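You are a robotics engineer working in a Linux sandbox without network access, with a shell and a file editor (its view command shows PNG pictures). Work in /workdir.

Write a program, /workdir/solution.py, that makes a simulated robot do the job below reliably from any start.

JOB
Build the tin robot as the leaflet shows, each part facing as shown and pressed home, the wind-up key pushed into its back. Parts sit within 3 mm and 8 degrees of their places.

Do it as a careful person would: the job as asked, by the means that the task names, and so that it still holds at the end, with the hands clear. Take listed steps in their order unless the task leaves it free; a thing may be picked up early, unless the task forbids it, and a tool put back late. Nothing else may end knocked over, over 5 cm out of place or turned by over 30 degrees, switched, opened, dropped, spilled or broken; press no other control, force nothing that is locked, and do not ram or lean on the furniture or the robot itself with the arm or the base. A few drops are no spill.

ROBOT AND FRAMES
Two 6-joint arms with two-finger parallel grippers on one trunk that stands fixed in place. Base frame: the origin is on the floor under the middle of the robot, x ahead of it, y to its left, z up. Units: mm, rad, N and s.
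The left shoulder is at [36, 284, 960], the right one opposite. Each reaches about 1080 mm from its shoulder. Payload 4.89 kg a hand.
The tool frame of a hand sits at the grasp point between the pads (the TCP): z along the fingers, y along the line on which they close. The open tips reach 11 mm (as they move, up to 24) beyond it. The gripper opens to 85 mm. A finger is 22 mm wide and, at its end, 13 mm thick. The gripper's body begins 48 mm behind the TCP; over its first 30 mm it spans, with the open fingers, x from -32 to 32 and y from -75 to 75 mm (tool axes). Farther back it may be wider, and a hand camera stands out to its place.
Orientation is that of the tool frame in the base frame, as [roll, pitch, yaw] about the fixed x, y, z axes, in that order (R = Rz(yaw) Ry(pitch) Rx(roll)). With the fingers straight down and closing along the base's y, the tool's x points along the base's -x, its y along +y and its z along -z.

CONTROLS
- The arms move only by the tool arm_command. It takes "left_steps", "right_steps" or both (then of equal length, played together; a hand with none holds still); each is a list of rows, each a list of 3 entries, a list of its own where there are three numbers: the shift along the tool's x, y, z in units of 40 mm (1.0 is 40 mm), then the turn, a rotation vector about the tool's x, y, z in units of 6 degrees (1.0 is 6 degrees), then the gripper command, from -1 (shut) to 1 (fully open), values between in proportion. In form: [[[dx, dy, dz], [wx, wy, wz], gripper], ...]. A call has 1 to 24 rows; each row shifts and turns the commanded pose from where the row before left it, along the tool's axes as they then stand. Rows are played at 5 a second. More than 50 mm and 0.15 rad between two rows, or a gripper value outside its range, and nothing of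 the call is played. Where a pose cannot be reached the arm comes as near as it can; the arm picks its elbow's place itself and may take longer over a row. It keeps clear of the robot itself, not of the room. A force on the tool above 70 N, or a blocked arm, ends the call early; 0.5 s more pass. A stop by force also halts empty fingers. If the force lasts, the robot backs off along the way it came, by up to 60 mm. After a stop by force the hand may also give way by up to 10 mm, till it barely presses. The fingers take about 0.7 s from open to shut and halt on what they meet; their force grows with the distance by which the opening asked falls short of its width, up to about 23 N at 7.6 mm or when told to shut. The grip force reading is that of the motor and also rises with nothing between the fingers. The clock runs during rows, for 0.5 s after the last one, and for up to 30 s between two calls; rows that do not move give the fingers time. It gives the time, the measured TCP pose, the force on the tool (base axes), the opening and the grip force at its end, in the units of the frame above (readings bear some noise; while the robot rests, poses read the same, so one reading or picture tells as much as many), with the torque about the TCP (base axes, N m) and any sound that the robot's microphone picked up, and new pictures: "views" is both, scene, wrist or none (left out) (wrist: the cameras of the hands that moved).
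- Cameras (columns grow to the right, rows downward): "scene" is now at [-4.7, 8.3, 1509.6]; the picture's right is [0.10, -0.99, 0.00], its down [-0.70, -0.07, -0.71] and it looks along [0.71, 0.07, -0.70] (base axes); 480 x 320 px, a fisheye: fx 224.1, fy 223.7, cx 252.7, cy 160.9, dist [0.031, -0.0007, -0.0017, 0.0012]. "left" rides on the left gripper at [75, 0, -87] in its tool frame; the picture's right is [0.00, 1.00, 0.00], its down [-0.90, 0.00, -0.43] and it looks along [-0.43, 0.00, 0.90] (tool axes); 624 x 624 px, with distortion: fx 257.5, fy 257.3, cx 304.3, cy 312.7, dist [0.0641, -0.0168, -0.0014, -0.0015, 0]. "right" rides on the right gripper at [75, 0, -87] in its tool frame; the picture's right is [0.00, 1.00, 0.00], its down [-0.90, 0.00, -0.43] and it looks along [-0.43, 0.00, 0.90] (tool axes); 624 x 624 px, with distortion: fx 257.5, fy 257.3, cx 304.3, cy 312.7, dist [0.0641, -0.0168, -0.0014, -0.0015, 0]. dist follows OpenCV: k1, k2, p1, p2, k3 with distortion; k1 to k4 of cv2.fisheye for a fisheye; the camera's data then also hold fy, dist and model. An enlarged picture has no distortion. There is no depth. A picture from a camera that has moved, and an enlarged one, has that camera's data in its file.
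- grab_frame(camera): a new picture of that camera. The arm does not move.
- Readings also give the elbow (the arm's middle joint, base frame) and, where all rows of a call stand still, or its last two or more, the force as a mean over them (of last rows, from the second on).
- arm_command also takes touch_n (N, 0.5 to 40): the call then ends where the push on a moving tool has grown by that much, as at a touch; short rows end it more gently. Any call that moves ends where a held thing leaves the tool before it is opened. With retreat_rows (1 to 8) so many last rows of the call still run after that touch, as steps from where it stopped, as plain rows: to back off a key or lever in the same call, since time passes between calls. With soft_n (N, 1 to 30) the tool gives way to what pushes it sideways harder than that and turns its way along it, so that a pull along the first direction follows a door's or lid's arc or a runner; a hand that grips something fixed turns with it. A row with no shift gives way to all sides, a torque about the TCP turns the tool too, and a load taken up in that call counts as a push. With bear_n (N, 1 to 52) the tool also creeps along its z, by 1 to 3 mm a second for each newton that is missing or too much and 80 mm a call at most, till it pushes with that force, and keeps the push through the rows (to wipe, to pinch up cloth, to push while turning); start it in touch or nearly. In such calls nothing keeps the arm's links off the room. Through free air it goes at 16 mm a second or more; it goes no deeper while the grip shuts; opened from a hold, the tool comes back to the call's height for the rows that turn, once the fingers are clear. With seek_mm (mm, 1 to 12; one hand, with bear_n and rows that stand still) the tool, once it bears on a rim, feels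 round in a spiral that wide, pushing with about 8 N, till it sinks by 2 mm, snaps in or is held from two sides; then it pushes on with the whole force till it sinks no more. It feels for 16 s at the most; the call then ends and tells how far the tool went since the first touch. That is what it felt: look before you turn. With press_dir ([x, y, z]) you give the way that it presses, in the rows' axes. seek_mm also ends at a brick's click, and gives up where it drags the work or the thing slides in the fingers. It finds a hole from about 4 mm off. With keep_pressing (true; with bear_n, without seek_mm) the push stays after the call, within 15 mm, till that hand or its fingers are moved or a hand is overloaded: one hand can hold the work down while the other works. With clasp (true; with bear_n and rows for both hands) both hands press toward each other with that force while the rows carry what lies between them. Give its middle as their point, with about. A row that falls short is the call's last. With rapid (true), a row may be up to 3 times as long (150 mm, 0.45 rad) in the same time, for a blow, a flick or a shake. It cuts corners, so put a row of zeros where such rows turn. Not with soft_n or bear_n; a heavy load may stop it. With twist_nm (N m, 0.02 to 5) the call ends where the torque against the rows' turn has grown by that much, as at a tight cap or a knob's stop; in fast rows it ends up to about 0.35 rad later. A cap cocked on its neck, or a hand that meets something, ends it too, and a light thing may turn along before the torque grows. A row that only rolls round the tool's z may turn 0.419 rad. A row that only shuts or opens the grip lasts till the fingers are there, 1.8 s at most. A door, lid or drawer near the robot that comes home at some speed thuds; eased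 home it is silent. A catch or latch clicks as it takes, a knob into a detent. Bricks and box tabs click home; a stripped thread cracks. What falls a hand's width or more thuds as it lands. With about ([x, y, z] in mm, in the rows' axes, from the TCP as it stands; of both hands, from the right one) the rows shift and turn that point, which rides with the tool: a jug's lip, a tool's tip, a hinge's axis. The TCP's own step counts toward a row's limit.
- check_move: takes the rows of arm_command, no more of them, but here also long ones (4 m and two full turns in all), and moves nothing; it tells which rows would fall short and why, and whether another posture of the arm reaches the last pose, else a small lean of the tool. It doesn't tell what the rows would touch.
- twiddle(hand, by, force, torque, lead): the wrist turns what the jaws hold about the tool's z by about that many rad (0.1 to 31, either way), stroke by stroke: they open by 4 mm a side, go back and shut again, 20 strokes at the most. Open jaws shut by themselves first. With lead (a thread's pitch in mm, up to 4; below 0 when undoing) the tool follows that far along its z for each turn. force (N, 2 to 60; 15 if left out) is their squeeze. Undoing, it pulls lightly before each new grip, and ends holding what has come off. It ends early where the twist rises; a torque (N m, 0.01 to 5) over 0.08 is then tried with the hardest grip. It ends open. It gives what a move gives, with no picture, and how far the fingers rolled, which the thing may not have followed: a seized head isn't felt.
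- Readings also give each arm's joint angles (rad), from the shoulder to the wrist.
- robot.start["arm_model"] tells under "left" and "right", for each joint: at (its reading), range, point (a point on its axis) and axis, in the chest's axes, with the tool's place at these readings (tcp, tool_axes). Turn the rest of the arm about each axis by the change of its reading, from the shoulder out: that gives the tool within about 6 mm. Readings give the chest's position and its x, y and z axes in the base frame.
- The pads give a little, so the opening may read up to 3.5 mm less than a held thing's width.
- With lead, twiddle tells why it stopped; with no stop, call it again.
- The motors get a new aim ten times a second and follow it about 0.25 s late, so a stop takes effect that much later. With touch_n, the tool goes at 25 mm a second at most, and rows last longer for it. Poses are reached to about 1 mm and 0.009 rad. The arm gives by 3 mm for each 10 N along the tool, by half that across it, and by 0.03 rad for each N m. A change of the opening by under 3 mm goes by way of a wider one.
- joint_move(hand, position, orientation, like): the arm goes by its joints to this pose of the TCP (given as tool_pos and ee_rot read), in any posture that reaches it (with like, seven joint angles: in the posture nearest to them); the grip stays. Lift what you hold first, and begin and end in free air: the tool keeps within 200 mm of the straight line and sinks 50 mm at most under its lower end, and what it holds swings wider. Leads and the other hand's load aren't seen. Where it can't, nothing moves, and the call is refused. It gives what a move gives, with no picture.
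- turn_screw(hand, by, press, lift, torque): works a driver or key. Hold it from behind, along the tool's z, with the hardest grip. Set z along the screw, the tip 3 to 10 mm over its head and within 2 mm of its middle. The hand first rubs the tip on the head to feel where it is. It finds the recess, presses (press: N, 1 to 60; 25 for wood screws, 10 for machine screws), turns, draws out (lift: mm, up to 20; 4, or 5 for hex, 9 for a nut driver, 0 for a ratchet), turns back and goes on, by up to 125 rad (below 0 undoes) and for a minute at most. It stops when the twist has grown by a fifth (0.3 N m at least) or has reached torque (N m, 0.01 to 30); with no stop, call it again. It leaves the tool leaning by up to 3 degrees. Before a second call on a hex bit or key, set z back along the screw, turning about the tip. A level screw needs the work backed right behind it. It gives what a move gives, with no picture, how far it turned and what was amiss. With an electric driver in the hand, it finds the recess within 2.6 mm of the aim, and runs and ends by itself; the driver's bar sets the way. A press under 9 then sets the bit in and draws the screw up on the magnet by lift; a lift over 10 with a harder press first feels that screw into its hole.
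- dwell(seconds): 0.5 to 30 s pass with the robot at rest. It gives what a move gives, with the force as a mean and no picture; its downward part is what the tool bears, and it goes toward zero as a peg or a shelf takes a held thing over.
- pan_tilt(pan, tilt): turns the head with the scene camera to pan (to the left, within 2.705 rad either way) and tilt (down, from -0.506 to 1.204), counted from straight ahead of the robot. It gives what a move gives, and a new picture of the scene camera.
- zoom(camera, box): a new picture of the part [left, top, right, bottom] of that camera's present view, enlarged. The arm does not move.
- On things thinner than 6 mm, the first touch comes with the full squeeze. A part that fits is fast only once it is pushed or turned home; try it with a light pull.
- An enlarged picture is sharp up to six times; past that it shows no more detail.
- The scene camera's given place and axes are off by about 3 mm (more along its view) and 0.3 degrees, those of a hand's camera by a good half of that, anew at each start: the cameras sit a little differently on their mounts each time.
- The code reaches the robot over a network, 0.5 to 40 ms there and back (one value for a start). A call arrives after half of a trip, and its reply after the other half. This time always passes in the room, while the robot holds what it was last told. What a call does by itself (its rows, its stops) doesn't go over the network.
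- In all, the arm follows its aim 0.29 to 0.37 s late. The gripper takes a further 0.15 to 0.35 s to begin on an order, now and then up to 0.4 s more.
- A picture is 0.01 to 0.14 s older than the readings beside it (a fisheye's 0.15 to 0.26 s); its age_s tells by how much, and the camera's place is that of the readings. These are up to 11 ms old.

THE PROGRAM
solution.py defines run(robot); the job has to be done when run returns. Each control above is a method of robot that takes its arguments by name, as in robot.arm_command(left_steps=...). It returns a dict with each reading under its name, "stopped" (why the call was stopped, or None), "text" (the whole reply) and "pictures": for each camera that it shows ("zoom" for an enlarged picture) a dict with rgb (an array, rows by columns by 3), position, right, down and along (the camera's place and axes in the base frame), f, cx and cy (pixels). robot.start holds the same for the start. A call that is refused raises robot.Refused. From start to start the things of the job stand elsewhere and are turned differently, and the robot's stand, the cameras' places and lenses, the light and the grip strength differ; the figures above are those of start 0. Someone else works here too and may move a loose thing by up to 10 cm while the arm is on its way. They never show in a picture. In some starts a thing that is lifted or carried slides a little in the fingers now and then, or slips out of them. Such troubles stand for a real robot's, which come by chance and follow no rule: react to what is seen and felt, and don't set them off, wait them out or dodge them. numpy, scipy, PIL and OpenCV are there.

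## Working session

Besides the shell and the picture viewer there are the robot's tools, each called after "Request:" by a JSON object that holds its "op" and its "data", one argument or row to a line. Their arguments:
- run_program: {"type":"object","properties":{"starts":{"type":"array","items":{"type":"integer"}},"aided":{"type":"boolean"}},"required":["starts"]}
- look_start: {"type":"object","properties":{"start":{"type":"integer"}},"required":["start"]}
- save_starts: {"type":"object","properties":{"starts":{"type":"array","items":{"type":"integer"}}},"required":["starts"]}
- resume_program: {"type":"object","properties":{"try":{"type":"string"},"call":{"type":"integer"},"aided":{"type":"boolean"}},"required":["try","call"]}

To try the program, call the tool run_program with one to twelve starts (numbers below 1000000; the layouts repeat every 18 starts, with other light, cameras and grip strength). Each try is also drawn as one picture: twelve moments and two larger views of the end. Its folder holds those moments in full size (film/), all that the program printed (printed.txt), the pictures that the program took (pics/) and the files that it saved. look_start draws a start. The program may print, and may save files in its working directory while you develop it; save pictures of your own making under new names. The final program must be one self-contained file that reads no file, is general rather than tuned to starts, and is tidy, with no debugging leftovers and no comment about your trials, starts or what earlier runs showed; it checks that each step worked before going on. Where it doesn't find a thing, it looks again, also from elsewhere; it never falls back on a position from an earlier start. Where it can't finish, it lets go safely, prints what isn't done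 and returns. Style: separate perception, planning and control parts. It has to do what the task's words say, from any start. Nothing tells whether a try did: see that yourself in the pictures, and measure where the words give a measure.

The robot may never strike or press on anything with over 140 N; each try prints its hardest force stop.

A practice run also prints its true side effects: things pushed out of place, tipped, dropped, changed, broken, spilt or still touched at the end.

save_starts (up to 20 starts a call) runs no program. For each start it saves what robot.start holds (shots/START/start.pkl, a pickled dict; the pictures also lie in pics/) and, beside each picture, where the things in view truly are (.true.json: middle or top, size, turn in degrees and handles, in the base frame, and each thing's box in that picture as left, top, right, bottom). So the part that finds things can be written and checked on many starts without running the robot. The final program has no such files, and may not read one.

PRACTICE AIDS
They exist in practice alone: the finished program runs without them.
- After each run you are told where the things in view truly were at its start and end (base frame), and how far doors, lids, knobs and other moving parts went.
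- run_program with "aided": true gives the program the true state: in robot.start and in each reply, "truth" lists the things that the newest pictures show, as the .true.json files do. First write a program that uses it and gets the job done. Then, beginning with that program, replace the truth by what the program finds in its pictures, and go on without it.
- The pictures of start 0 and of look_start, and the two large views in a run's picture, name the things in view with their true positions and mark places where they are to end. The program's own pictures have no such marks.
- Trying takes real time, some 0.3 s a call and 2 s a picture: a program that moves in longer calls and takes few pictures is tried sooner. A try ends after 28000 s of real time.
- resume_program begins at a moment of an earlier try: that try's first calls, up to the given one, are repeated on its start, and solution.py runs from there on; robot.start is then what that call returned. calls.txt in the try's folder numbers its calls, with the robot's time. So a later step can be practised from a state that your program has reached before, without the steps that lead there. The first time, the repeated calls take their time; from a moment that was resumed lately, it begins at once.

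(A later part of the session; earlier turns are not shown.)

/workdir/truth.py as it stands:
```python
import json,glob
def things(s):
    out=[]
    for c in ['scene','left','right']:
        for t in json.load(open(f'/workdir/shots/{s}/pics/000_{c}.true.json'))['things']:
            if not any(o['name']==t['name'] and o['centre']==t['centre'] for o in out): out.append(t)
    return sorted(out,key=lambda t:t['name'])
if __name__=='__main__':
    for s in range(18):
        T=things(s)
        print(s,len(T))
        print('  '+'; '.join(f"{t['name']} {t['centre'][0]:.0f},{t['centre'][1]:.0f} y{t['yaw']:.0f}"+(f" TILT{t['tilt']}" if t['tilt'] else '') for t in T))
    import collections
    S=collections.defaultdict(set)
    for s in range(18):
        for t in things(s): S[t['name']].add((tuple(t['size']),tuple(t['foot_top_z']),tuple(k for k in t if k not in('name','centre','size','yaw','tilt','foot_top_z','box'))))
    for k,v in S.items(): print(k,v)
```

View /tmp/a.png

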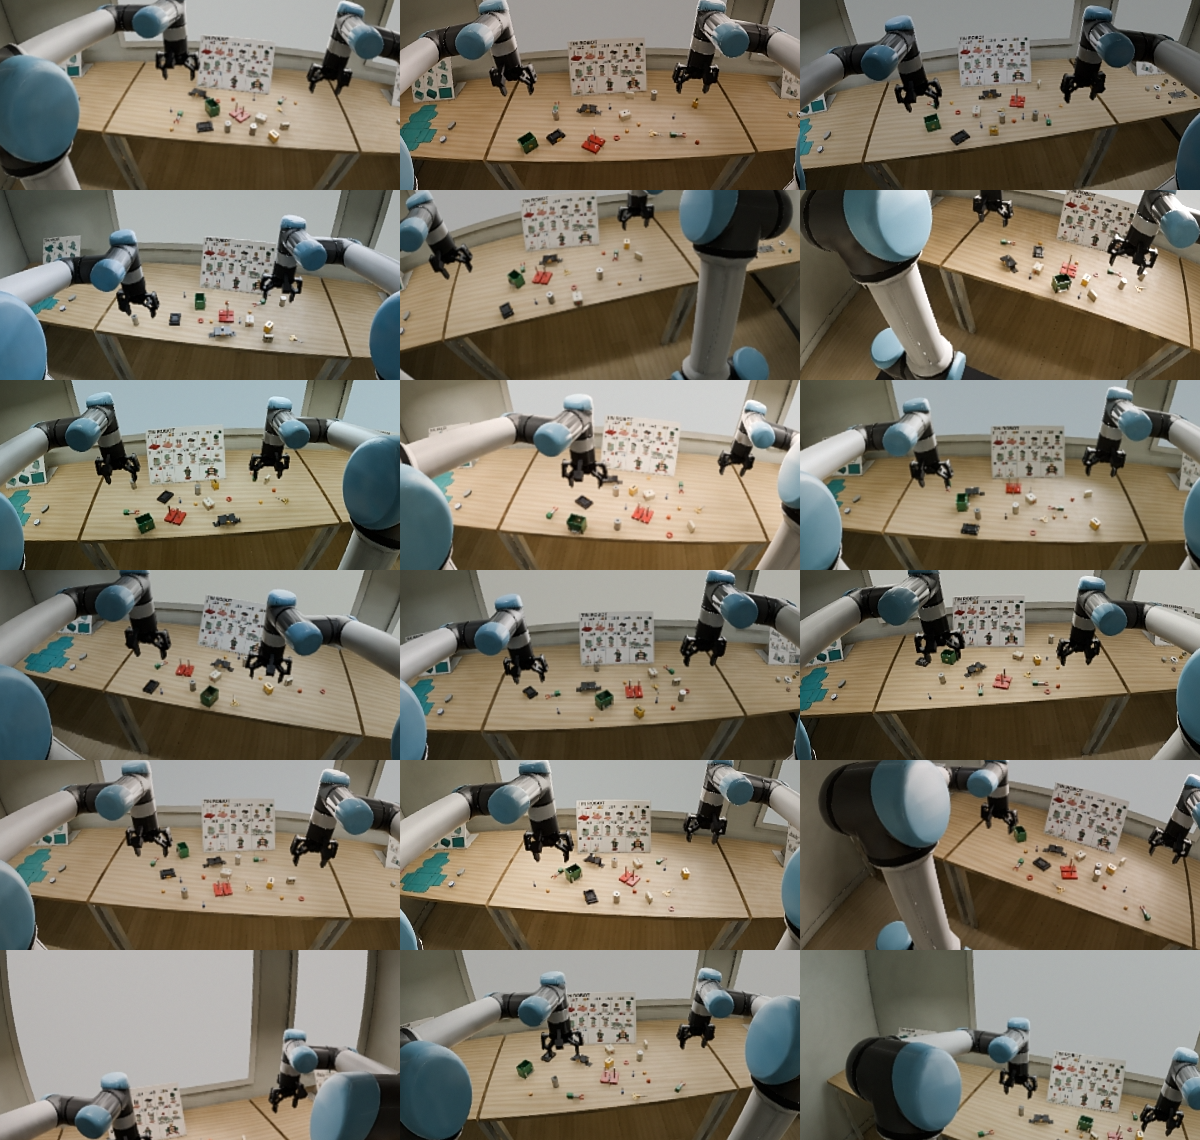

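```bash
cd /workdir; mkdir -p dev; cat > dev/lib0.py <<'E'
import numpy as np, cv2, pickle, time
from scipy.spatial.transform import Rotation as Rot
np.set_printoptions(precision=2,suppress=True,linewidth=200)
def Rz(a): return Rot.from_euler('z',a).as_matrix()
def Ry(a): return Rot.from_euler('y',a).as_matrix()
def Rx(a): return Rot.from_euler('x',a).as_matrix()
DOWN=np.diag([-1.,1,-1])
CAM_P=np.array([75,0,-87.]); CAM_R=np.array([[0,1,0],[-0.9023,0,-0.4311],[-0.4311,0,0.9023]]).T
class R_:
    def __init__(s,robot):
        s.r=robot; s.last=robot.start; s.g={'left':1.,'right':1.}
    def pose(s,h):
        return np.array(s.last[h+'_tool_pos']), Rot.from_euler('xyz',s.last[h+'_ee_rot']).as_matrix()
    def rows(s,p0,R0,p,R,g,step=45,ang=0.14):
        rv=Rot.from_matrix(R0.T@R).as_rotvec()
        n=int(max(1,np.ceil(np.linalg.norm(p-p0)/step),np.ceil(np.linalg.norm(rv)/ang)))
        out=[];Rc=R0
        for i in range(n):
            out.append([list(Rc.T@(p-p0)/n/40),list(rv/n/np.radians(6)),g]); Rc=Rc@Rot.from_rotvec(rv/n).as_matrix()
        return out
    def go(s,h,p,R,g=None,step=45,**kw):
        if g is not None: s.g[h]=g
        p=np.array(p,float)
        rows=s.rows(*s.pose(h),p,R,s.g[h],step)
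        while rows:
            s.last=s.r.arm_command(**{h+'_steps':rows[:24]},**kw); rows=rows[24:]
        q,Q=s.pose(h)
        print('go',h,p,'err',q-p,np.degrees(Rot.from_matrix(Q@R.T).as_rotvec()),s.last['stopped'],s.last['time'])
        return s.last
    def zoom_at(s,h,P,half):
        p,R=s.pose(h); C=p+R@CAM_P; x=(R@CAM_R).T@(np.array(P)-C); u=x[:2]/x[2]; r2=u@u
        u=u*(1+0.0641*r2-0.0168*r2*r2)*257.5+[304.3,312.7]
        k=max(52,half/x[2]*257.5)
        u=np.clip(u,k,624-k)
        return s.r.zoom(camera=h,box=[int(u[0]-k),int(u[1]-k),int(u[0]+k),int(u[1]+k)])
def cam_pose(target,dirn,dist,right):
    "tool pose so that the camera looks along dirn at target"
    a=np.array(dirn,float);a/=np.linalg.norm(a); r=np.array(right,float); r-=a*(r@a); r/=np.linalg.norm(r); d=np.cross(a,r)
    R=np.array([r,d,a]).T@CAM_R.T
    return np.array(target)-a*dist-R@CAM_P,R
E
cat > solution.py <<'E'
import sys; sys.path.insert(0,'/workdir/dev')
from lib0 import *
def run(robot):
    b=R_(robot)
    t=time.time()
    r=b.go('left',[620,284,1088],DOWN)
    print(r['text']); print(r.keys())
    b.go('left',[620,384,1088],DOWN)
    b.go('right',[700,-60,1020],Rz(0.0)@Ry(-0.9)@DOWN)
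    r=b.go('right',[760,-60,1020],Rz(0.0)@Ry(-1.3)@DOWN,views='both')
    print(r['text'])
    print(time.time()-t)
E
```

```text
(no output)
```

Request:
{"op": "run_program", "data": {
  "starts": [0]
}}

```text
start 0: the program ran to its end; ended at 6 s after 4 calls; force stops 0; side effects: none; picture: runs/004_start0/film.png
truly, at the start (base frame, mm): robot foot unit middle [818.0, -50.0, 781.0], turned 47.0 degrees; ribbed leg middle [708.0, 6.0, 767.0], turned 41.0 degrees; ribbed leg middle [702.0, -110.0, 767.0], turned 178.0 degrees; clockwork motor middle [674.0, -205.0, 762.0], turned 41.0 degrees; dial panel middle [748.0, -269.0, 761.0], turned -76.0 degrees; wind-up key middle [869.0, -268.0, 747.0], turned -54.0 degrees; neck collar middle [916.0, 71.0, 744.0], turned -17.0 degrees; toe lamp middle [686.0, 268.0, 747.0], turned 19.0 degrees; toe lamp middle [952.0, -361.0, 747.0], turned 169.0 degrees; hip block middle [718.0, 115.0, 752.0], turned 106.0 degrees; chest shell middle [832.0, 89.0, 771.0], turned 32.0 degrees; shoulder yoke middle [955.0, 179.0, 765.0], turned -108.0 degrees; claw arm middle [763.0, 250.0, 752.0], turned -99.0 degrees; claw arm middle [963.0, -284.0, 752.0], turned 58.0 degrees; robot head middle [791.0, -153.0, 761.0], turned 63.0 degrees; head beacon middle [939.0, -11.0, 749.0], turned -36.0 degrees
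truly, at the end (base frame, mm): robot foot unit middle [818.0, -50.0, 781.0], turned 47.0 degrees; ribbed leg middle [708.0, 6.0, 767.0], turned 41.0 degrees; ribbed leg middle [702.0, -110.0, 767.0], turned 178.0 degrees; clockwork motor middle [674.0, -205.0, 762.0], turned 41.0 degrees; dial panel middle [748.0, -269.0, 761.0], turned -76.0 degrees; wind-up key middle [869.0, -268.0, 747.0], turned -54.0 degrees; neck collar middle [916.0, 71.0, 744.0], turned -17.0 degrees; toe lamp middle [686.0, 268.0, 747.0], turned 19.0 degrees; toe lamp middle [952.0, -361.0, 747.0], turned 169.0 degrees; hip block middle [718.0, 115.0, 752.0], turned 106.0 degrees; chest shell middle [832.0, 89.0, 771.0], turned 32.0 degrees; shoulder yoke middle [955.0, 179.0, 765.0], turned -108.0 degrees; claw arm middle [763.0, 250.0, 752.0], turned -99.0 degrees; claw arm middle [963.0, -284.0, 752.0], turned 58.0 degrees; robot head middle [791.0, -153.0, 761.0], turned 63.0 degrees; head beacon middle [939.0, -11.0, 749.0], turned -36.0 degrees
go left [ 620.  284. 1088.] err [-0.3 -0.3 -1. ] [-0.21 -0.    0.02] None 1.4
time: 1.4
left_tool_pos: [619.7, 283.7, 1087.0]
left_ee_rot: [-3.138, 0.0, 3.142]
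left_ft_force: [-0.9, 1.3, -0.7]
left_torque: [-0.05, 0.02, -0.05]
left_grip_width: 85.0
left_grasp_force: 0.1
left_joint angles: [0.003, 0.168, 0.0, 1.531, 1.698, 1.567, 0.003]
left_elbow: [131.2, 414.8, 1377.4]
right_tool_pos: [587.7, -309.4, 1100.2]
right_ee_rot: [3.141, 0.0, -3.141]
right_ft_force: [0.1, 0.4, 0.2]
right_torque: [-0.02, 0.01, 0.03]
right_grip_width: 85.2
right_grasp_force: 0.0
right_joint angles: [-0.045, 0.077, 0.0, 1.6, 1.677, 1.571, -0.045]
right_elbow: [93.5, -414.6, 1385.0]
left joints allow a turn about the tool's z of: [2.967, -2.967]
chest position: [-0.0, -0.2, 959.9]
chest axes: [[1.0, 0.0001, 0.0], [-0.0001, 1.0, 0.0], [0.0, 0.0, 1.0]]
head pan, tilt: [0.101, 0.777]
dict_keys(['stopped', 'text', 'time', 'left_tool_pos', 'left_ee_rot', 'left_ft_force', 'left_torque', 'left_grip_width', 'left_grasp_force', 'left_joint angles', 'left_elbow', 'right_tool_pos', 'right_ee_rot', 'right_ft_force', 'right_torque', 'right_grip_width', 'right_grasp_force', 'right_joint angles', 'right_elbow', "left joints allow a turn about the tool's z of", 'chest position', 'chest axes', 'head pan, tilt', 'pictures'])
go left [ 620.  384. 1088.] err [ 1.5 -3.6 -1.2] [-0.21 -0.    0.02] None 2.6
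go right [ 700.  -60. 1020.] err [-1.9 -1.7 -1.2] [-0.24  0.06  0.02] None 4.9
go right [ 760.  -60. 1020.] err [ 0.1  2.6 -0.9] [0.18 0.06 0.03] None 6.2
time: 6.2
left_tool_pos: [621.5, 380.6, 1086.8]
left_ee_rot: [-3.142, 0.0, -3.142]
left_ft_force: [0.3, 0.1, -1.3]
left_torque: [0.03, 0.02, -0.01]
left_grip_width: 85.0
left_grasp_force: 0.1
left_joint angles: [-0.171, 0.136, 0.0, 1.567, 1.703, 1.571, -0.169]
left_elbow: [115.1, 424.1, 1381.1]
right_tool_pos: [760.1, -57.4, 1019.1]
right_ee_rot: [3.13, 1.299, 3.131]
right_ft_force: [0.9, 0.6, -0.6]
right_torque: [-0.01, 0.0, 0.01]
right_grip_width: 85.2
right_grasp_force: 0.0
right_joint angles: [0.431, 0.724, 0.0, 1.676, 3.672, 1.983, 0.126]
right_elbow: [313.8, -295.6, 1277.3]
right joints allow a turn about the tool's z of: [2.793, -3.142]
chest position: [0.1, -0.2, 959.9]
chest axes: [[1.0, 0.0, -0.0001], [0.0, 1.0, 0.0], [0.0001, 0.0, 1.0]]
head pan, tilt: [0.101, 0.777]
7.819394111633301
```

```bash
cd /workdir; ls runs/004_start0/pics; cat runs/004_start0/calls.txt; cat runs/004_start0/pics/*4_right.json
```

```text
000_left.json
000_left.png
000_right.json
000_right.png
000_scene.json
000_scene.png
004_right.json
004_right.png
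004_scene.json
004_scene.png
1 1.4 s arm_command
2 2.6 s arm_command
3 4.9 s arm_command
4 6.2 s arm_command
{"position": [656.0, -56.9, 970.9], "right": [0.0009, 1.0, 0.0026], "down": [-0.172, -0.0023, 0.9851], "along": [0.9851, -0.0012, 0.172], "f": 257.5, "cx": 304.3, "cy": 312.7, "fy": 257.3, "dist": [0.0641, -0.0168, -0.0014, -0.0015, 0], "model": "radial", "age_s": 0.021}
```

View /workdir/runs/004_start0/pics/004_right.png

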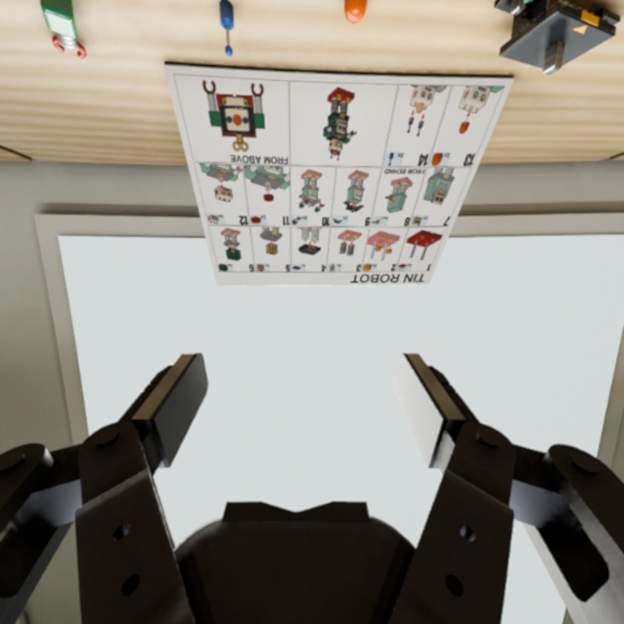

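```bash
cd /workdir; cat > solution.py <<'E'
import sys; sys.path.insert(0,'/workdir/dev')
from lib0 import *
def run(robot):
    b=R_(robot)
    def dw(h):
        b.last=robot.dwell(seconds=1.5); print('   after dwell',b.pose(h)[0],b.last[h+'_ee_rot'],b.last[h+'_joint angles'])
    for p in ([620,284,1088],[620,384,1088],[620,384,1088],[620,385,1088],[620,386,1088],[620,380,1088],[620,380,1000],[700,380,1000],[700,380,1000],[701,380,1001],[700,380,1002],[620,500,1088]):
        r=b.go('left',p,DOWN); print('      ',r['left_joint angles']); dw('left')
    b.go('right',[700,-60,1080],Rz(0.0)@Ry(-0.7)@DOWN)
    p,R=cam_pose([1095,-15,965],[1,0,-0.15],290,[0,1,0])
    b.go('right',p,R); robot.dwell(seconds=1)
    b.last=robot.grab_frame(camera='right')
    print(b.last.keys())
    b.last=robot.dwell(seconds=.5)
    Z=[]
    for v in (0.14,0.42,0.71):
        for u in np.arange(6):
            P=np.array([1022,-15+200-67*(u+.5),740])+v*np.array([146,0,264])
            Z.append(b.zoom_at('right',P,50)['pictures']['zoom'])
    pickle.dump(Z,open('leaf.pkl','wb'))
E
```

```text
(no output)
```

Request:
{"op": "run_program", "data": {
  "starts": [0]
}}

```text
start 0: the program ran to its end; ended at 45 s after 47 calls; force stops 0; side effects: none; picture: runs/005_start0/film.png
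truly, at the start (base frame, mm): robot foot unit middle [818.0, -50.0, 781.0], turned 47.0 degrees; ribbed leg middle [708.0, 6.0, 767.0], turned 41.0 degrees; ribbed leg middle [702.0, -110.0, 767.0], turned 178.0 degrees; clockwork motor middle [674.0, -205.0, 762.0], turned 41.0 degrees; dial panel middle [748.0, -269.0, 761.0], turned -76.0 degrees; wind-up key middle [869.0, -268.0, 747.0], turned -54.0 degrees; neck collar middle [916.0, 71.0, 744.0], turned -17.0 degrees; toe lamp middle [686.0, 268.0, 747.0], turned 19.0 degrees; toe lamp middle [952.0, -361.0, 747.0], turned 169.0 degrees; hip block middle [718.0, 115.0, 752.0], turned 106.0 degrees; chest shell middle [832.0, 89.0, 771.0], turned 32.0 degrees; shoulder yoke middle [955.0, 179.0, 765.0], turned -108.0 degrees; claw arm middle [763.0, 250.0, 752.0], turned -99.0 degrees; claw arm middle [963.0, -284.0, 752.0], turned 58.0 degrees; robot head middle [791.0, -153.0, 761.0], turned 63.0 degrees; head beacon middle [939.0, -11.0, 749.0], turned -36.0 degrees
truly, at the end (base frame, mm): robot foot unit middle [818.0, -50.0, 781.0], turned 47.0 degrees; ribbed leg middle [708.0, 6.0, 767.0], turned 41.0 degrees; ribbed leg middle [702.0, -110.0, 767.0], turned 178.0 degrees; clockwork motor middle [674.0, -205.0, 762.0], turned 41.0 degrees; dial panel middle [748.0, -269.0, 761.0], turned -76.0 degrees; wind-up key middle [869.0, -268.0, 747.0], turned -54.0 degrees; neck collar middle [916.0, 71.0, 744.0], turned -17.0 degrees; toe lamp middle [686.0, 268.0, 747.0], turned 19.0 degrees; toe lamp middle [952.0, -361.0, 747.0], turned 169.0 degrees; hip block middle [718.0, 115.0, 752.0], turned 106.0 degrees; chest shell middle [832.0, 89.0, 771.0], turned 32.0 degrees; shoulder yoke middle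 [955.0, 179.0, 765.0], turned -108.0 degrees; claw arm middle [763.0, 250.0, 752.0], turned -99.0 degrees; claw arm middle [963.0, -284.0, 752.0], turned 58.0 degrees; robot head middle [791.0, -153.0, 761.0], turned 63.0 degrees; head beacon middle [939.0, -11.0, 749.0], turned -36.0 degrees
571, -0.178]
   after dwell [ 619.2  384.1 1089.1] [3.141, 0.0, 3.142] [-0.178, 0.131, 0.0, 1.569, 1.7, 1.571, -0.178]
go left [ 620.  385. 1088.] err [-0.1  1.2  1. ] [0.03 0.   0.02] None 10.4
       [-0.182, 0.133, 0.0, 1.567, 1.7, 1.571, -0.182]
   after dwell [ 620.   386.2 1089. ] [3.141, 0.0, 3.142] [-0.182, 0.133, 0.0, 1.567, 1.7, 1.571, -0.182]
go left [ 620.  386. 1088.] err [ 0.   0.1 -0.1] [0.03 0.   0.02] None 13.2
       [-0.182, 0.133, 0.0, 1.569, 1.702, 1.571, -0.182]
   after dwell [ 620.   386.1 1087.9] [3.141, 0.0, 3.142] [-0.182, 0.133, 0.0, 1.569, 1.702, 1.571, -0.182]
go left [ 620.  380. 1088.] err [ 0.7  2.3 -0.1] [0.03 0.   0.02] None 16.1
       [-0.173, 0.134, 0.0, 1.567, 1.702, 1.571, -0.173]
   after dwell [ 620.7  382.3 1087.9] [3.141, 0.0, 3.142] [-0.173, 0.134, 0.0, 1.567, 1.702, 1.571, -0.173]
go left [ 620.  380. 1000.] err [-0.2  1.2 -0.1] [0.03 0.11 0.02] None 19.2
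       [-0.171, 0.183, 0.0, 1.74, 1.923, 1.571, -0.171]
   after dwell [619.  381.7 999.8] [3.141, 0.0, 3.142] [-0.173, 0.182, 0.0, 1.744, 1.925, 1.571, -0.173]
go left [ 700.  380. 1000.] err [-1.5  1.1  0.7] [0.03 0.   0.02] None 23.2
       [-0.15, 0.363, 0.0, 1.504, 1.868, 1.571, -0.15]
   after dwell [ 698.5  381.4 1000.7] [3.141, 0.0, 3.142] [-0.15, 0.363, 0.0, 1.504, 1.868, 1.571, -0.15]
go left [ 700.  380. 1000.] err [ 0.3 -0.3 -0.2] [0.03 0.   0.02] None 26.1
       [-0.147, 0.368, 0.0, 1.501, 1.868, 1.571, -0.147]
   after dwell [ 700.1  379.6 1000.1] [3.141, 0.0, 3.142] [-0.147, 0.367, 0.0, 1.501, 1.868, 1.571, -0.147]
go left [ 701.  380. 1001.] err [ 0.3 -0.3  0.2] [0.03 0.   0.02] None 29.1
       [-0.147, 0.368, 0.0, 1.496, 1.864, 1.571, -0.147]
   after dwell [ 701.3  379.8 1001.2] [-3.133, 0.0, 3.141] [-0.15, 0.368, 0.0, 1.497, 1.864, 1.562, -0.15]
go left [ 700.  380. 1002.] err [ 1.3 -1.5 -1.1] [-0.03 -0.    0.02] None 32.9
       [-0.145, 0.368, 0.0, 1.496, 1.864, 1.571, -0.145]
   after dwell [ 701.3  378.5 1001. ] [-3.141, 0.0, 3.142] [-0.145, 0.368, 0.0, 1.496, 1.864, 1.571, -0.145]
go left [ 620.  500. 1088.] err [ 0.9 -2.6  1.1] [-0.09 -0.23 -0.03] None 36.4
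       [-0.377, 0.143, 0.0, 1.555, 1.7, 1.567, -0.377]
   after dwell [ 621.   496.9 1088.8] [-3.142, 0.0, -3.141] [-0.375, 0.145, 0.0, 1.552, 1.698, 1.571, -0.375]
go right [ 700.  -60. 1080.] err [-1.6  0.2 -2.8] [-0.02  0.11 -0.11] None 40.5
go right [ 922.29  -15.   1021.41] err [ 1.21  0.2  -0.61] [0.05 0.13 0.04] None 42.3
dict_keys(['stopped', 'text', 'taken', 'pictures'])
```

```bash
cd /workdir; head -12 runs/005_start0/printed.txt; ls runs/005_start0; python3 -c "
import pickle,cv2,numpy as np
Z=pickle.load(open('runs/005_start0/leaf.pkl','rb'))
I=[cv2.resize(z['rgb'][::-1,::-1,::-1],(500,500),interpolation=cv2.INTER_AREA) for z in Z]
for k in range(3):
  J=I[k*6:k*6+6]
  cv2.imwrite(f'/tmp/l{k}.png',np.vstack([np.hstack(J[:3]),np.hstack(J[3:])]))
"
```

```text
go left [ 620.  284. 1088.] err [ 0.1  0.  -1.1] [-0.21 -0.    0.02] None 1.4
       [0.003, 0.169, 0.0, 1.529, 1.698, 1.567, 0.002]
   after dwell [ 620.1  283.9 1087. ] [3.141, 0.0, 3.141] [0.003, 0.169, 0.0, 1.529, 1.698, 1.571, 0.003]
go left [ 620.  384. 1088.] err [ 0.6 -3.6 -1.6] [-0.21  0.   -0.03] None 4.6
       [-0.171, 0.136, 0.0, 1.571, 1.705, 1.567, -0.171]
   after dwell [ 620.6  380.4 1086.4] [3.141, 0.0, 3.142] [-0.171, 0.136, 0.0, 1.571, 1.705, 1.571, -0.171]
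go left [ 620.  384. 1088.] err [-0.9  0.   1.1] [0.03 0.   0.02] None 7.5
       [-0.178, 0.131, 0.0, 1.569, 1.7, 1.571, -0.178]
   after dwell [ 619.2  384.1 1089.1] [3.141, 0.0, 3.142] [-0.178, 0.131, 0.0, 1.569, 1.7, 1.571, -0.178]
go left [ 620.  385. 1088.] err [-0.1  1.2  1. ] [0.03 0.   0.02] None 10.4
       [-0.182, 0.133, 0.0, 1.567, 1.7, 1.571, -0.182]
   after dwell [ 620.   386.2 1089. ] [3.141, 0.0, 3.142] [-0.182, 0.133, 0.0, 1.567, 1.7, 1.571, -0.182]
calls.txt
film
film.png
leaf.pkl
pics
printed.txt
solution.py
```

View /tmp/l2.png

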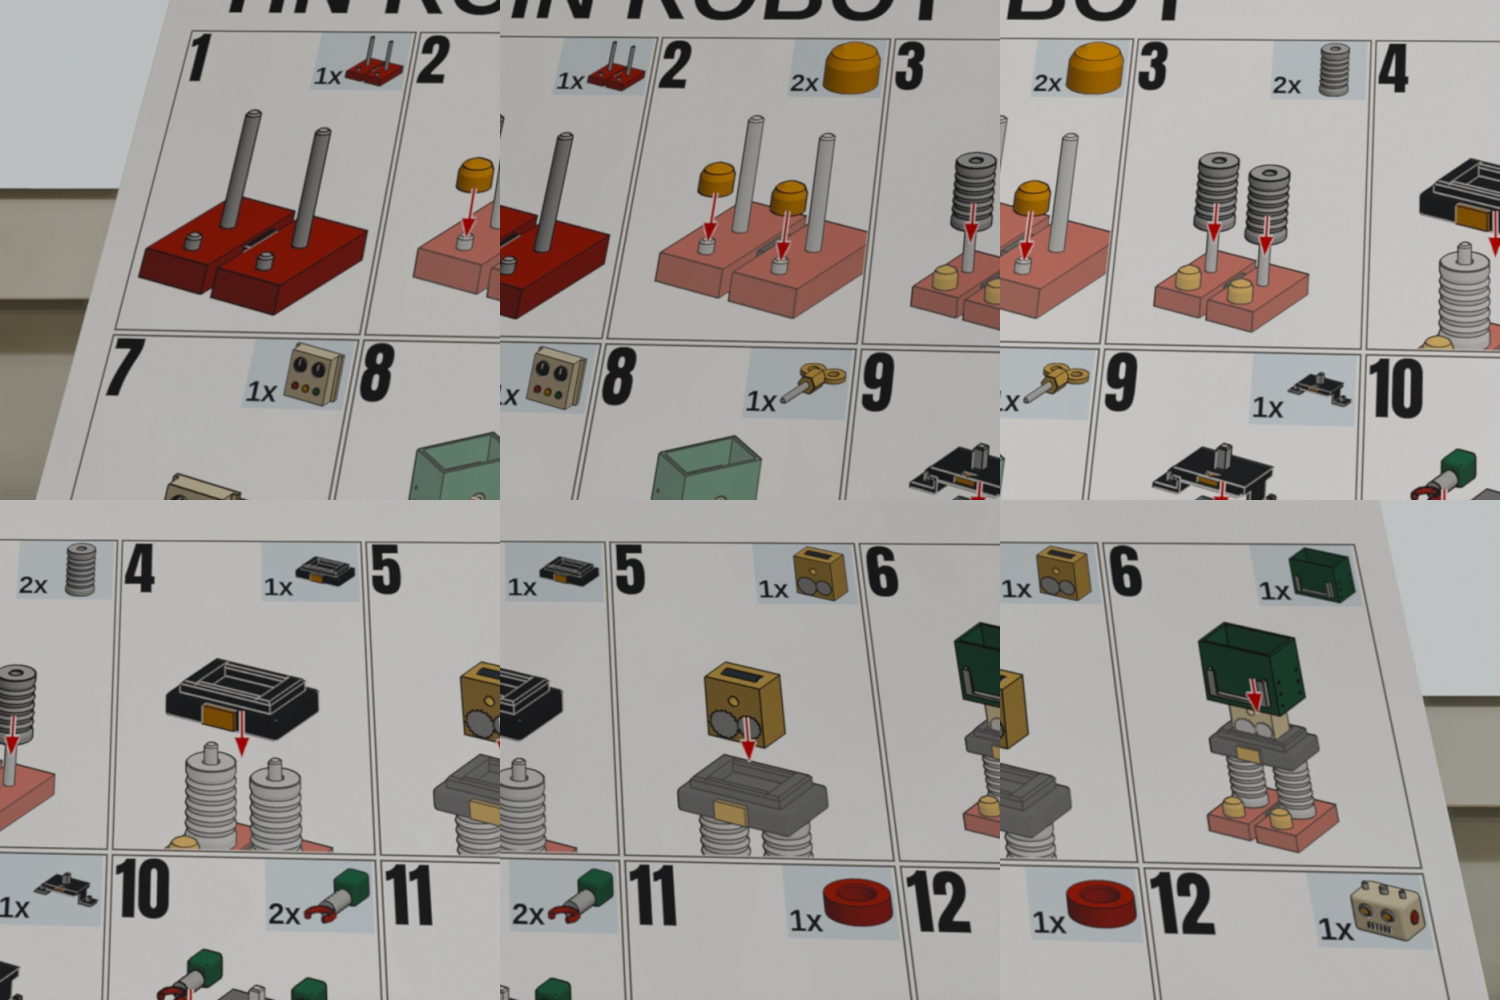

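View /tmp/l1.png

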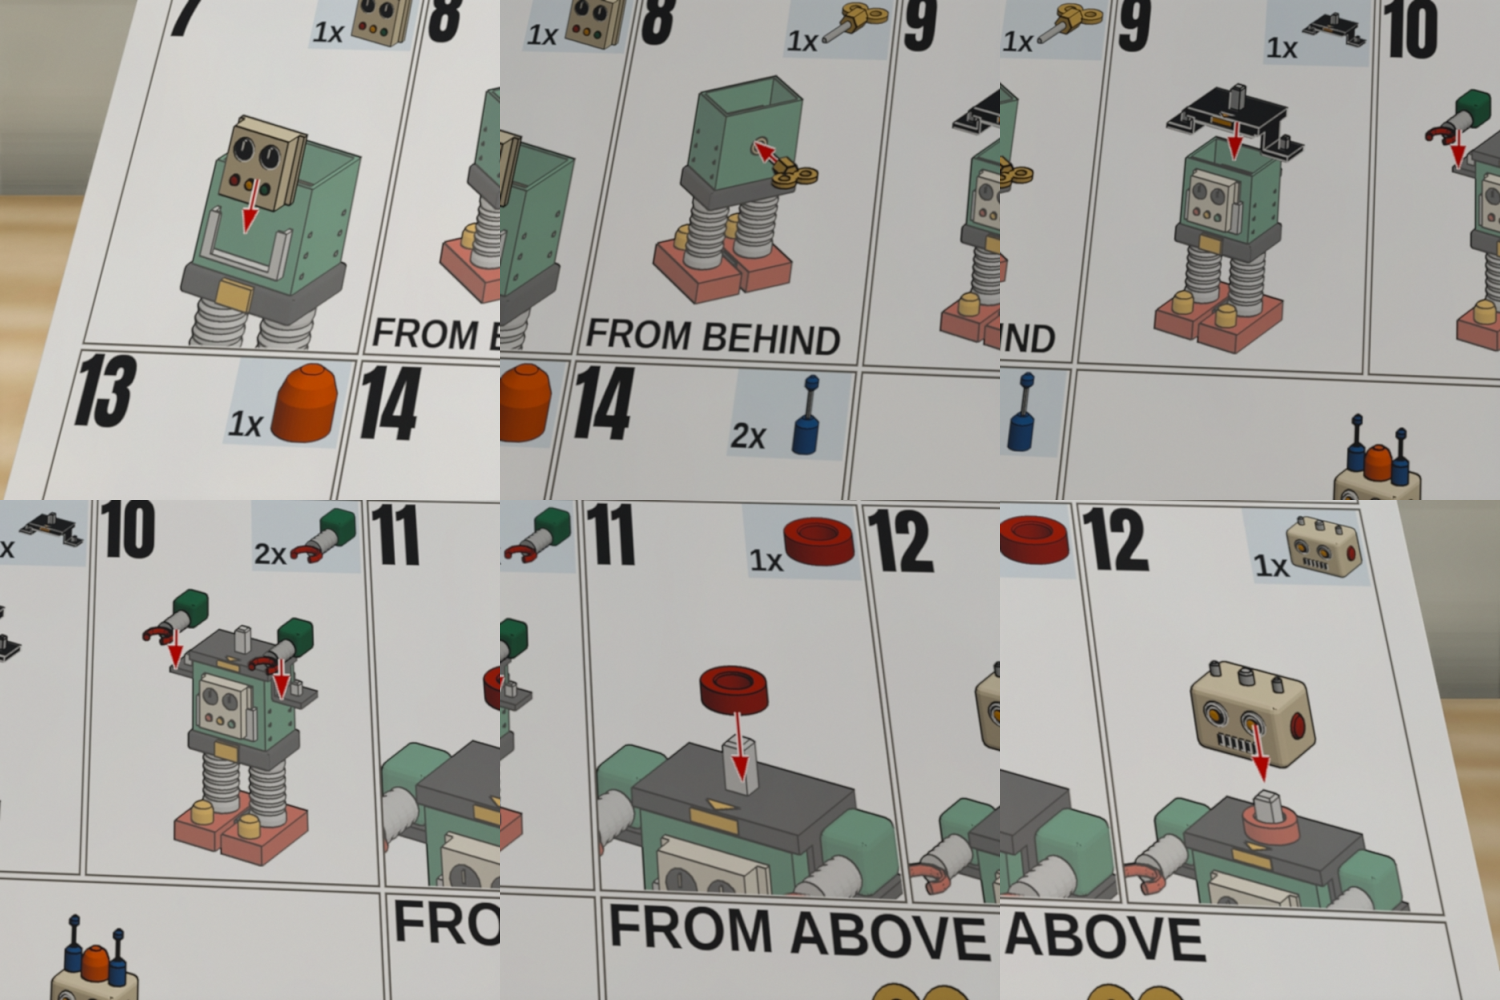

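View /tmp/l0.png

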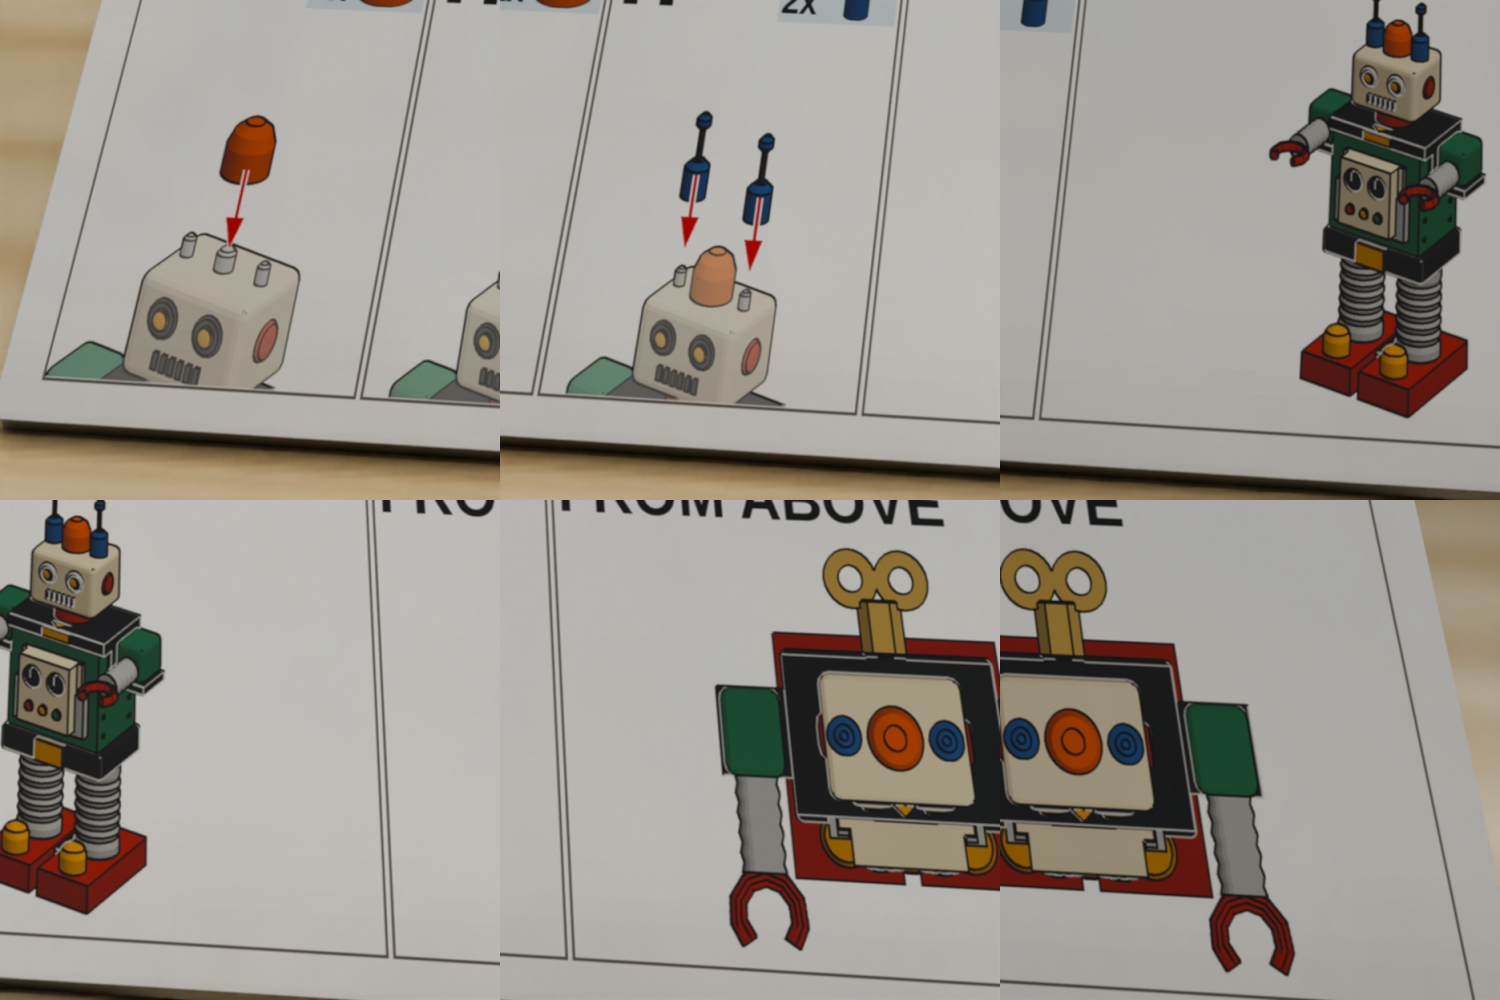

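```bash
cd /workdir; cat >> dev/lib0.py <<'E'

LIM=np.array([[-2.967,2.967],[-1.658,1.955],[0.035,2.862],[-1.152,4.765],[-2.967,2.967],[-3.054,3.054]])
MIR=np.diag([1.,-1,1])
def ik(h,p,R):
    "elbow-up branch, as at the start; returns q (6) or None"
    p=np.array(p,float)
    if h=='right': p=MIR@p; R=MIR@R@MIR
    z=R[:,2]; W=p-242.1*z-np.array([60,420,960.])
    rho=np.hypot(W[0],W[1])
    if rho<140: return None
    th=np.arctan2(W[1],W[0])+np.arcsin(134/rho)
    d=np.array([np.cos(th),np.sin(th),0]); n=np.array([-d[1],d[0],0])
    a=np.cross(z,n); s5=np.linalg.norm(a); a/=s5
    q5=np.arctan2(s5,-z@n)
    X=W-100*a; r,v=X@d,X[2]
    c=(r*r+v*v-425**2-392**2)/(2*425*392)
    if abs(c)>1: return None
    q3=np.arccos(c); q2=np.arctan2(r,v)-np.arctan2(392*np.sin(q3),425+392*c)
    q4=q2+q3+np.arctan2(a[2],a@d)
    x=R[:,0]; q6=np.arctan2(-x@np.cross(z,a)*-1,-x@a)
    return np.array([-th,q2,q3,q4,q5,q6])
def ok(h,p,R,m=0.1):
    q=ik(h,p,R)
    return q is not None and np.all(q>LIM[:,0]+m) and np.all(q<LIM[:,1]-m) and q[2]>0.25 and 0.3<q[4]<2.8
def view_pose(T,az,el,dist):
    R=Rz(az)@Ry(-(np.radians(64.46)-el))@DOWN
    a=(R@CAM_R)[:,2]
    return np.array(T,float)-a*dist-R@CAM_P,R
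E
python3 -c "
import sys; sys.path.insert(0,'dev')
from lib0 import *
np.set_printoptions(precision=3)
E=lambda e:Rot.from_euler('xyz',e).as_matrix()
print(ik('left',[620.1,184.4,1088.1],E([-3.142,0,3.141])),[0.176, 0.244, 1.433, 1.679, 1.571, 0.176])
print(ik('right',[587.7,-309.5,1100.2],E([-3.142,0,3.141])),[-0.045, 0.077, 1.6, 1.677, 1.571, -0.045])
print(ik('right',[760.1, -57.4, 1019.1],E([3.13, 1.299, 3.131])),[0.431, 0.724, 1.676, 3.672, 1.983, 0.126])
from truth import things
for s in range(18):
    print(s,[(t['name'],round(min(np.hypot(t['centre'][0]-60,t['centre'][1]-y) for y in(420,-420)))) for t in things(s) if min(np.hypot(t['centre'][0]-60,t['centre'][1]-y) for y in(420,-420))>905])
"
```

```text
[0.176 0.245 1.434 1.678 1.571 0.175] [0.176, 0.244, 1.433, 1.679, 1.571, 0.176]
[-0.045  0.076  1.6    1.677  1.57  -0.044] [-0.045, 0.077, 1.6, 1.677, 1.571, -0.045]
[0.431 0.725 1.676 3.675 1.984 0.126] [0.431, 0.724, 1.676, 3.672, 1.983, 0.126]
0 [('claw arm', 913), ('head beacon', 969), ('neck collar', 924), ('shoulder yoke', 927)]
1 [('dial panel', 928)]
2 [('claw arm', 926), ('dial panel', 953), ('shoulder yoke', 975), ('toe lamp', 954)]
3 [('aerial', 906), ('claw arm', 944), ('ribbed leg', 924)]
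4 [('shoulder yoke', 942)]
5 [('head beacon', 972)]
6 [('claw arm', 912)]
7 [('shoulder yoke', 907), ('toe lamp', 922)]
8 [('robot foot unit', 948)]
9 [('claw arm', 958), ('ribbed leg', 940), ('toe lamp', 939)]
10 [('ribbed leg', 1004)]
11 [('chest shell', 924), ('hip block', 913), ('ribbed leg', 1023), ('robot head', 934)]
12 [('chest shell', 932), ('claw arm', 925), ('ribbed leg', 933), ('shoulder yoke', 916)]
13 [('claw arm', 932), ('ribbed leg', 919), ('robot head', 925)]
14 [('dial panel', 930)]
15 []
16 [('dial panel', 920), ('hip block', 942), ('robot head', 943), ('shoulder yoke', 939)]
17 [('chest shell', 910), ('claw arm', 1005)]
```

```bash
cd /workdir; cat >> dev/lib0.py <<'E'
def transit(b,h,p,R,zsafe=900,g=None):
    "up, across with the wrist's roll kept within its range, down"
    p0,R0=b.pose(h)
    if g is not None: b.g[h]=g
    z=max(zsafe,p0[2],p[2])
    q0,q1=ik(h,p0,R0),ik(h,p,R)
    def split(R):
        zz=R[:,2]; ax=np.cross([0,0,-1.],zz); s=np.linalg.norm(ax)
        tv=ax/s*np.arctan2(s,-zz[2]) if s>1e-6 else np.zeros(3)
        Y=Rot.from_rotvec(-tv).as_matrix()@R@DOWN
        return tv,np.arctan2(Y[1,0],Y[0,0])
    (t0,y0),(t1,y1)=split(R0),split(R)
    best=None
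    for k in(-1,0,1):
        dy=y1-y0+2*np.pi*k
        n=int(max(2,np.linalg.norm(p-p0)/40,(abs(dy)+np.linalg.norm(t1-t0))/0.13))+1
        W=[(p0,R0)]
        for s in np.linspace(0,1,n+1):
            pp=p0+(p-p0)*s; pp[2]=z
            W.append((pp,Rot.from_rotvec(t0+(t1-t0)*s).as_matrix()@Rz(y0+dy*s)@DOWN))
        W.append((p,R))
        Q=[ik(h,*w) for w in W]; Q=[q[5] for q in Q if q is not None]
        cost=np.abs(np.diff(Q)).sum()
        if best is None or cost<best[0]: best=(cost,W)
    rows=[]
    for a,c in zip(best[1],best[1][1:]):
        if np.linalg.norm(a[0]-c[0])>0.5 or np.abs(a[1]-c[1]).max()>1e-3: rows+=b.rows(*a,*c,b.g[h],48,0.148)
    while rows:
        b.last=b.r.arm_command(**{h+'_steps':rows[:24]}); rows=rows[24:]
    q,Q=b.pose(h)
    if np.linalg.norm(q-p)>6 or b.last['stopped']: print('transit',h,p,'err',q-p,b.last['stopped'])
    return b.last
E
cat > solution.py <<'E'
import sys; sys.path.insert(0,'/workdir/dev'); sys.path.insert(0,'/workdir')
from lib0 import *
from truth import things
def run(robot):
    b=R_(robot); t0=time.time()
    T=things(S)
    T.append(dict(name='aerial',centre=[958,303,758],size=[12,12,37],yaw=0)) if S==3 else 0
    out=[]
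    park={'left':[520,520,1050],'right':[520,-520,1050]}
    for h in('right','left'): transit(b,h,np.array(park[h],float),DOWN)
    for h in('right','left'):
        for az,el in [(-2.2,45),(-1.2,35),(-0.4,30),(0.0,88),(0.5,30),(1.3,35),(2.2,45)]:
            for t in sorted(T,key=lambda t:t['centre'][1]):
                c=np.array(t['centre'],float)
                if (c[1]>0)!=(h=='left') or t['name'] not in NAMES: continue
                p,R=view_pose(c,az,np.radians(el),235)
                if not ok(h,p,R) or p[0]>960 or p[2]<835: continue
                transit(b,h,p,R,880)
                b.last=robot.dwell(seconds=0.7)
                z=b.zoom_at(h,c,np.linalg.norm(t['size'])/2+4)['pictures']['zoom']
                out.append((t,h,az,el,z,b.pose(h)))
        transit(b,h,np.array(park[h],float),DOWN)
    pickle.dump(out,open('views.pkl','wb'))
    print(len(out),time.time()-t0)
S=0
NAMES=['robot foot unit','ribbed leg','clockwork motor','dial panel','wind-up key','neck collar','toe lamp','hip block','chest shell','shoulder yoke','claw arm','robot head','head beacon']
E
```

```text
(no output)
```

Request:
{"op": "run_program", "data": {
  "starts": [0]
}}

```text
start 0: the program ran to its end; ended at 299 s after 254 calls; force stops 0; side effects: none; picture: runs/006_start0/film.png
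truly, at the start (base frame, mm): robot foot unit middle [818.0, -50.0, 781.0], turned 47.0 degrees; ribbed leg middle [708.0, 6.0, 767.0], turned 41.0 degrees; ribbed leg middle [702.0, -110.0, 767.0], turned 178.0 degrees; clockwork motor middle [674.0, -205.0, 762.0], turned 41.0 degrees; dial panel middle [748.0, -269.0, 761.0], turned -76.0 degrees; wind-up key middle [869.0, -268.0, 747.0], turned -54.0 degrees; neck collar middle [916.0, 71.0, 744.0], turned -17.0 degrees; toe lamp middle [686.0, 268.0, 747.0], turned 19.0 degrees; toe lamp middle [952.0, -361.0, 747.0], turned 169.0 degrees; hip block middle [718.0, 115.0, 752.0], turned 106.0 degrees; chest shell middle [832.0, 89.0, 771.0], turned 32.0 degrees; shoulder yoke middle [955.0, 179.0, 765.0], turned -108.0 degrees; claw arm middle [763.0, 250.0, 752.0], turned -99.0 degrees; claw arm middle [963.0, -284.0, 752.0], turned 58.0 degrees; robot head middle [791.0, -153.0, 761.0], turned 63.0 degrees; head beacon middle [939.0, -11.0, 749.0], turned -36.0 degrees
truly, at the end (base frame, mm): robot foot unit middle [818.0, -50.0, 781.0], turned 47.0 degrees; ribbed leg middle [708.0, 6.0, 767.0], turned 41.0 degrees; ribbed leg middle [702.0, -110.0, 767.0], turned 178.0 degrees; clockwork motor middle [674.0, -205.0, 762.0], turned 41.0 degrees; dial panel middle [748.0, -269.0, 761.0], turned -76.0 degrees; wind-up key middle [869.0, -268.0, 747.0], turned -54.0 degrees; neck collar middle [916.0, 71.0, 744.0], turned -17.0 degrees; toe lamp middle [686.0, 268.0, 747.0], turned 19.0 degrees; toe lamp middle [952.0, -361.0, 747.0], turned 169.0 degrees; hip block middle [718.0, 115.0, 752.0], turned 106.0 degrees; chest shell middle [832.0, 89.0, 771.0], turned 32.0 degrees; shoulder yoke middle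 [955.0, 179.0, 765.0], turned -108.0 degrees; claw arm middle [763.0, 250.0, 752.0], turned -99.0 degrees; claw arm middle [963.0, -284.0, 752.0], turned 58.0 degrees; robot head middle [791.0, -153.0, 761.0], turned 63.0 degrees; head beacon middle [939.0, -11.0, 749.0], turned -36.0 degrees
transit right [ 643.42 -126.33  857.93] err [ 4.98  3.83 -3.13] None
transit right [ 520. -520. 1050.] err [334.7 415.7 -60.2] None
transit left [733.82   6.   892.14] err [-2.12 -6.5   3.96] None
transit left [626.87 -38.32 855.21] err [-0.47  2.42 25.09] None
83 381.70358991622925
```

```bash
cd /workdir; cp runs/006_start0/views.pkl dev/views0.pkl; cat > dev/show.py <<'E'
import pickle,cv2,numpy as np,sys
def mosaic(I,cols,size=None):
    I=[cv2.resize(i,(size,size),interpolation=cv2.INTER_AREA) if size else i for i in I]
    while len(I)%cols: I.append(np.zeros_like(I[0]))
    return np.vstack([np.hstack(I[k:k+cols]) for k in range(0,len(I),cols)])
if __name__=='__main__':
    V=pickle.load(open('/workdir/dev/views0.pkl','rb'))
    for n in set(v[0]['name'] for v in V):
        I=[np.ascontiguousarray(v[4]['rgb'][::-1,::-1,::-1]) for v in V if v[0]['name']==n]
        print(n,len(I))
        cv2.imwrite('/tmp/p_'+n.split()[-1]+'.png',mosaic(I[:6],3,440))
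E
python3 dev/show.py
```

```text
claw arm 11
wind-up key 5
robot foot unit 5
head beacon 3
ribbed leg 13
clockwork motor 7
hip block 7
robot head 5
chest shell 5
shoulder yoke 3
toe lamp 11
neck collar 1
dial panel 7
```

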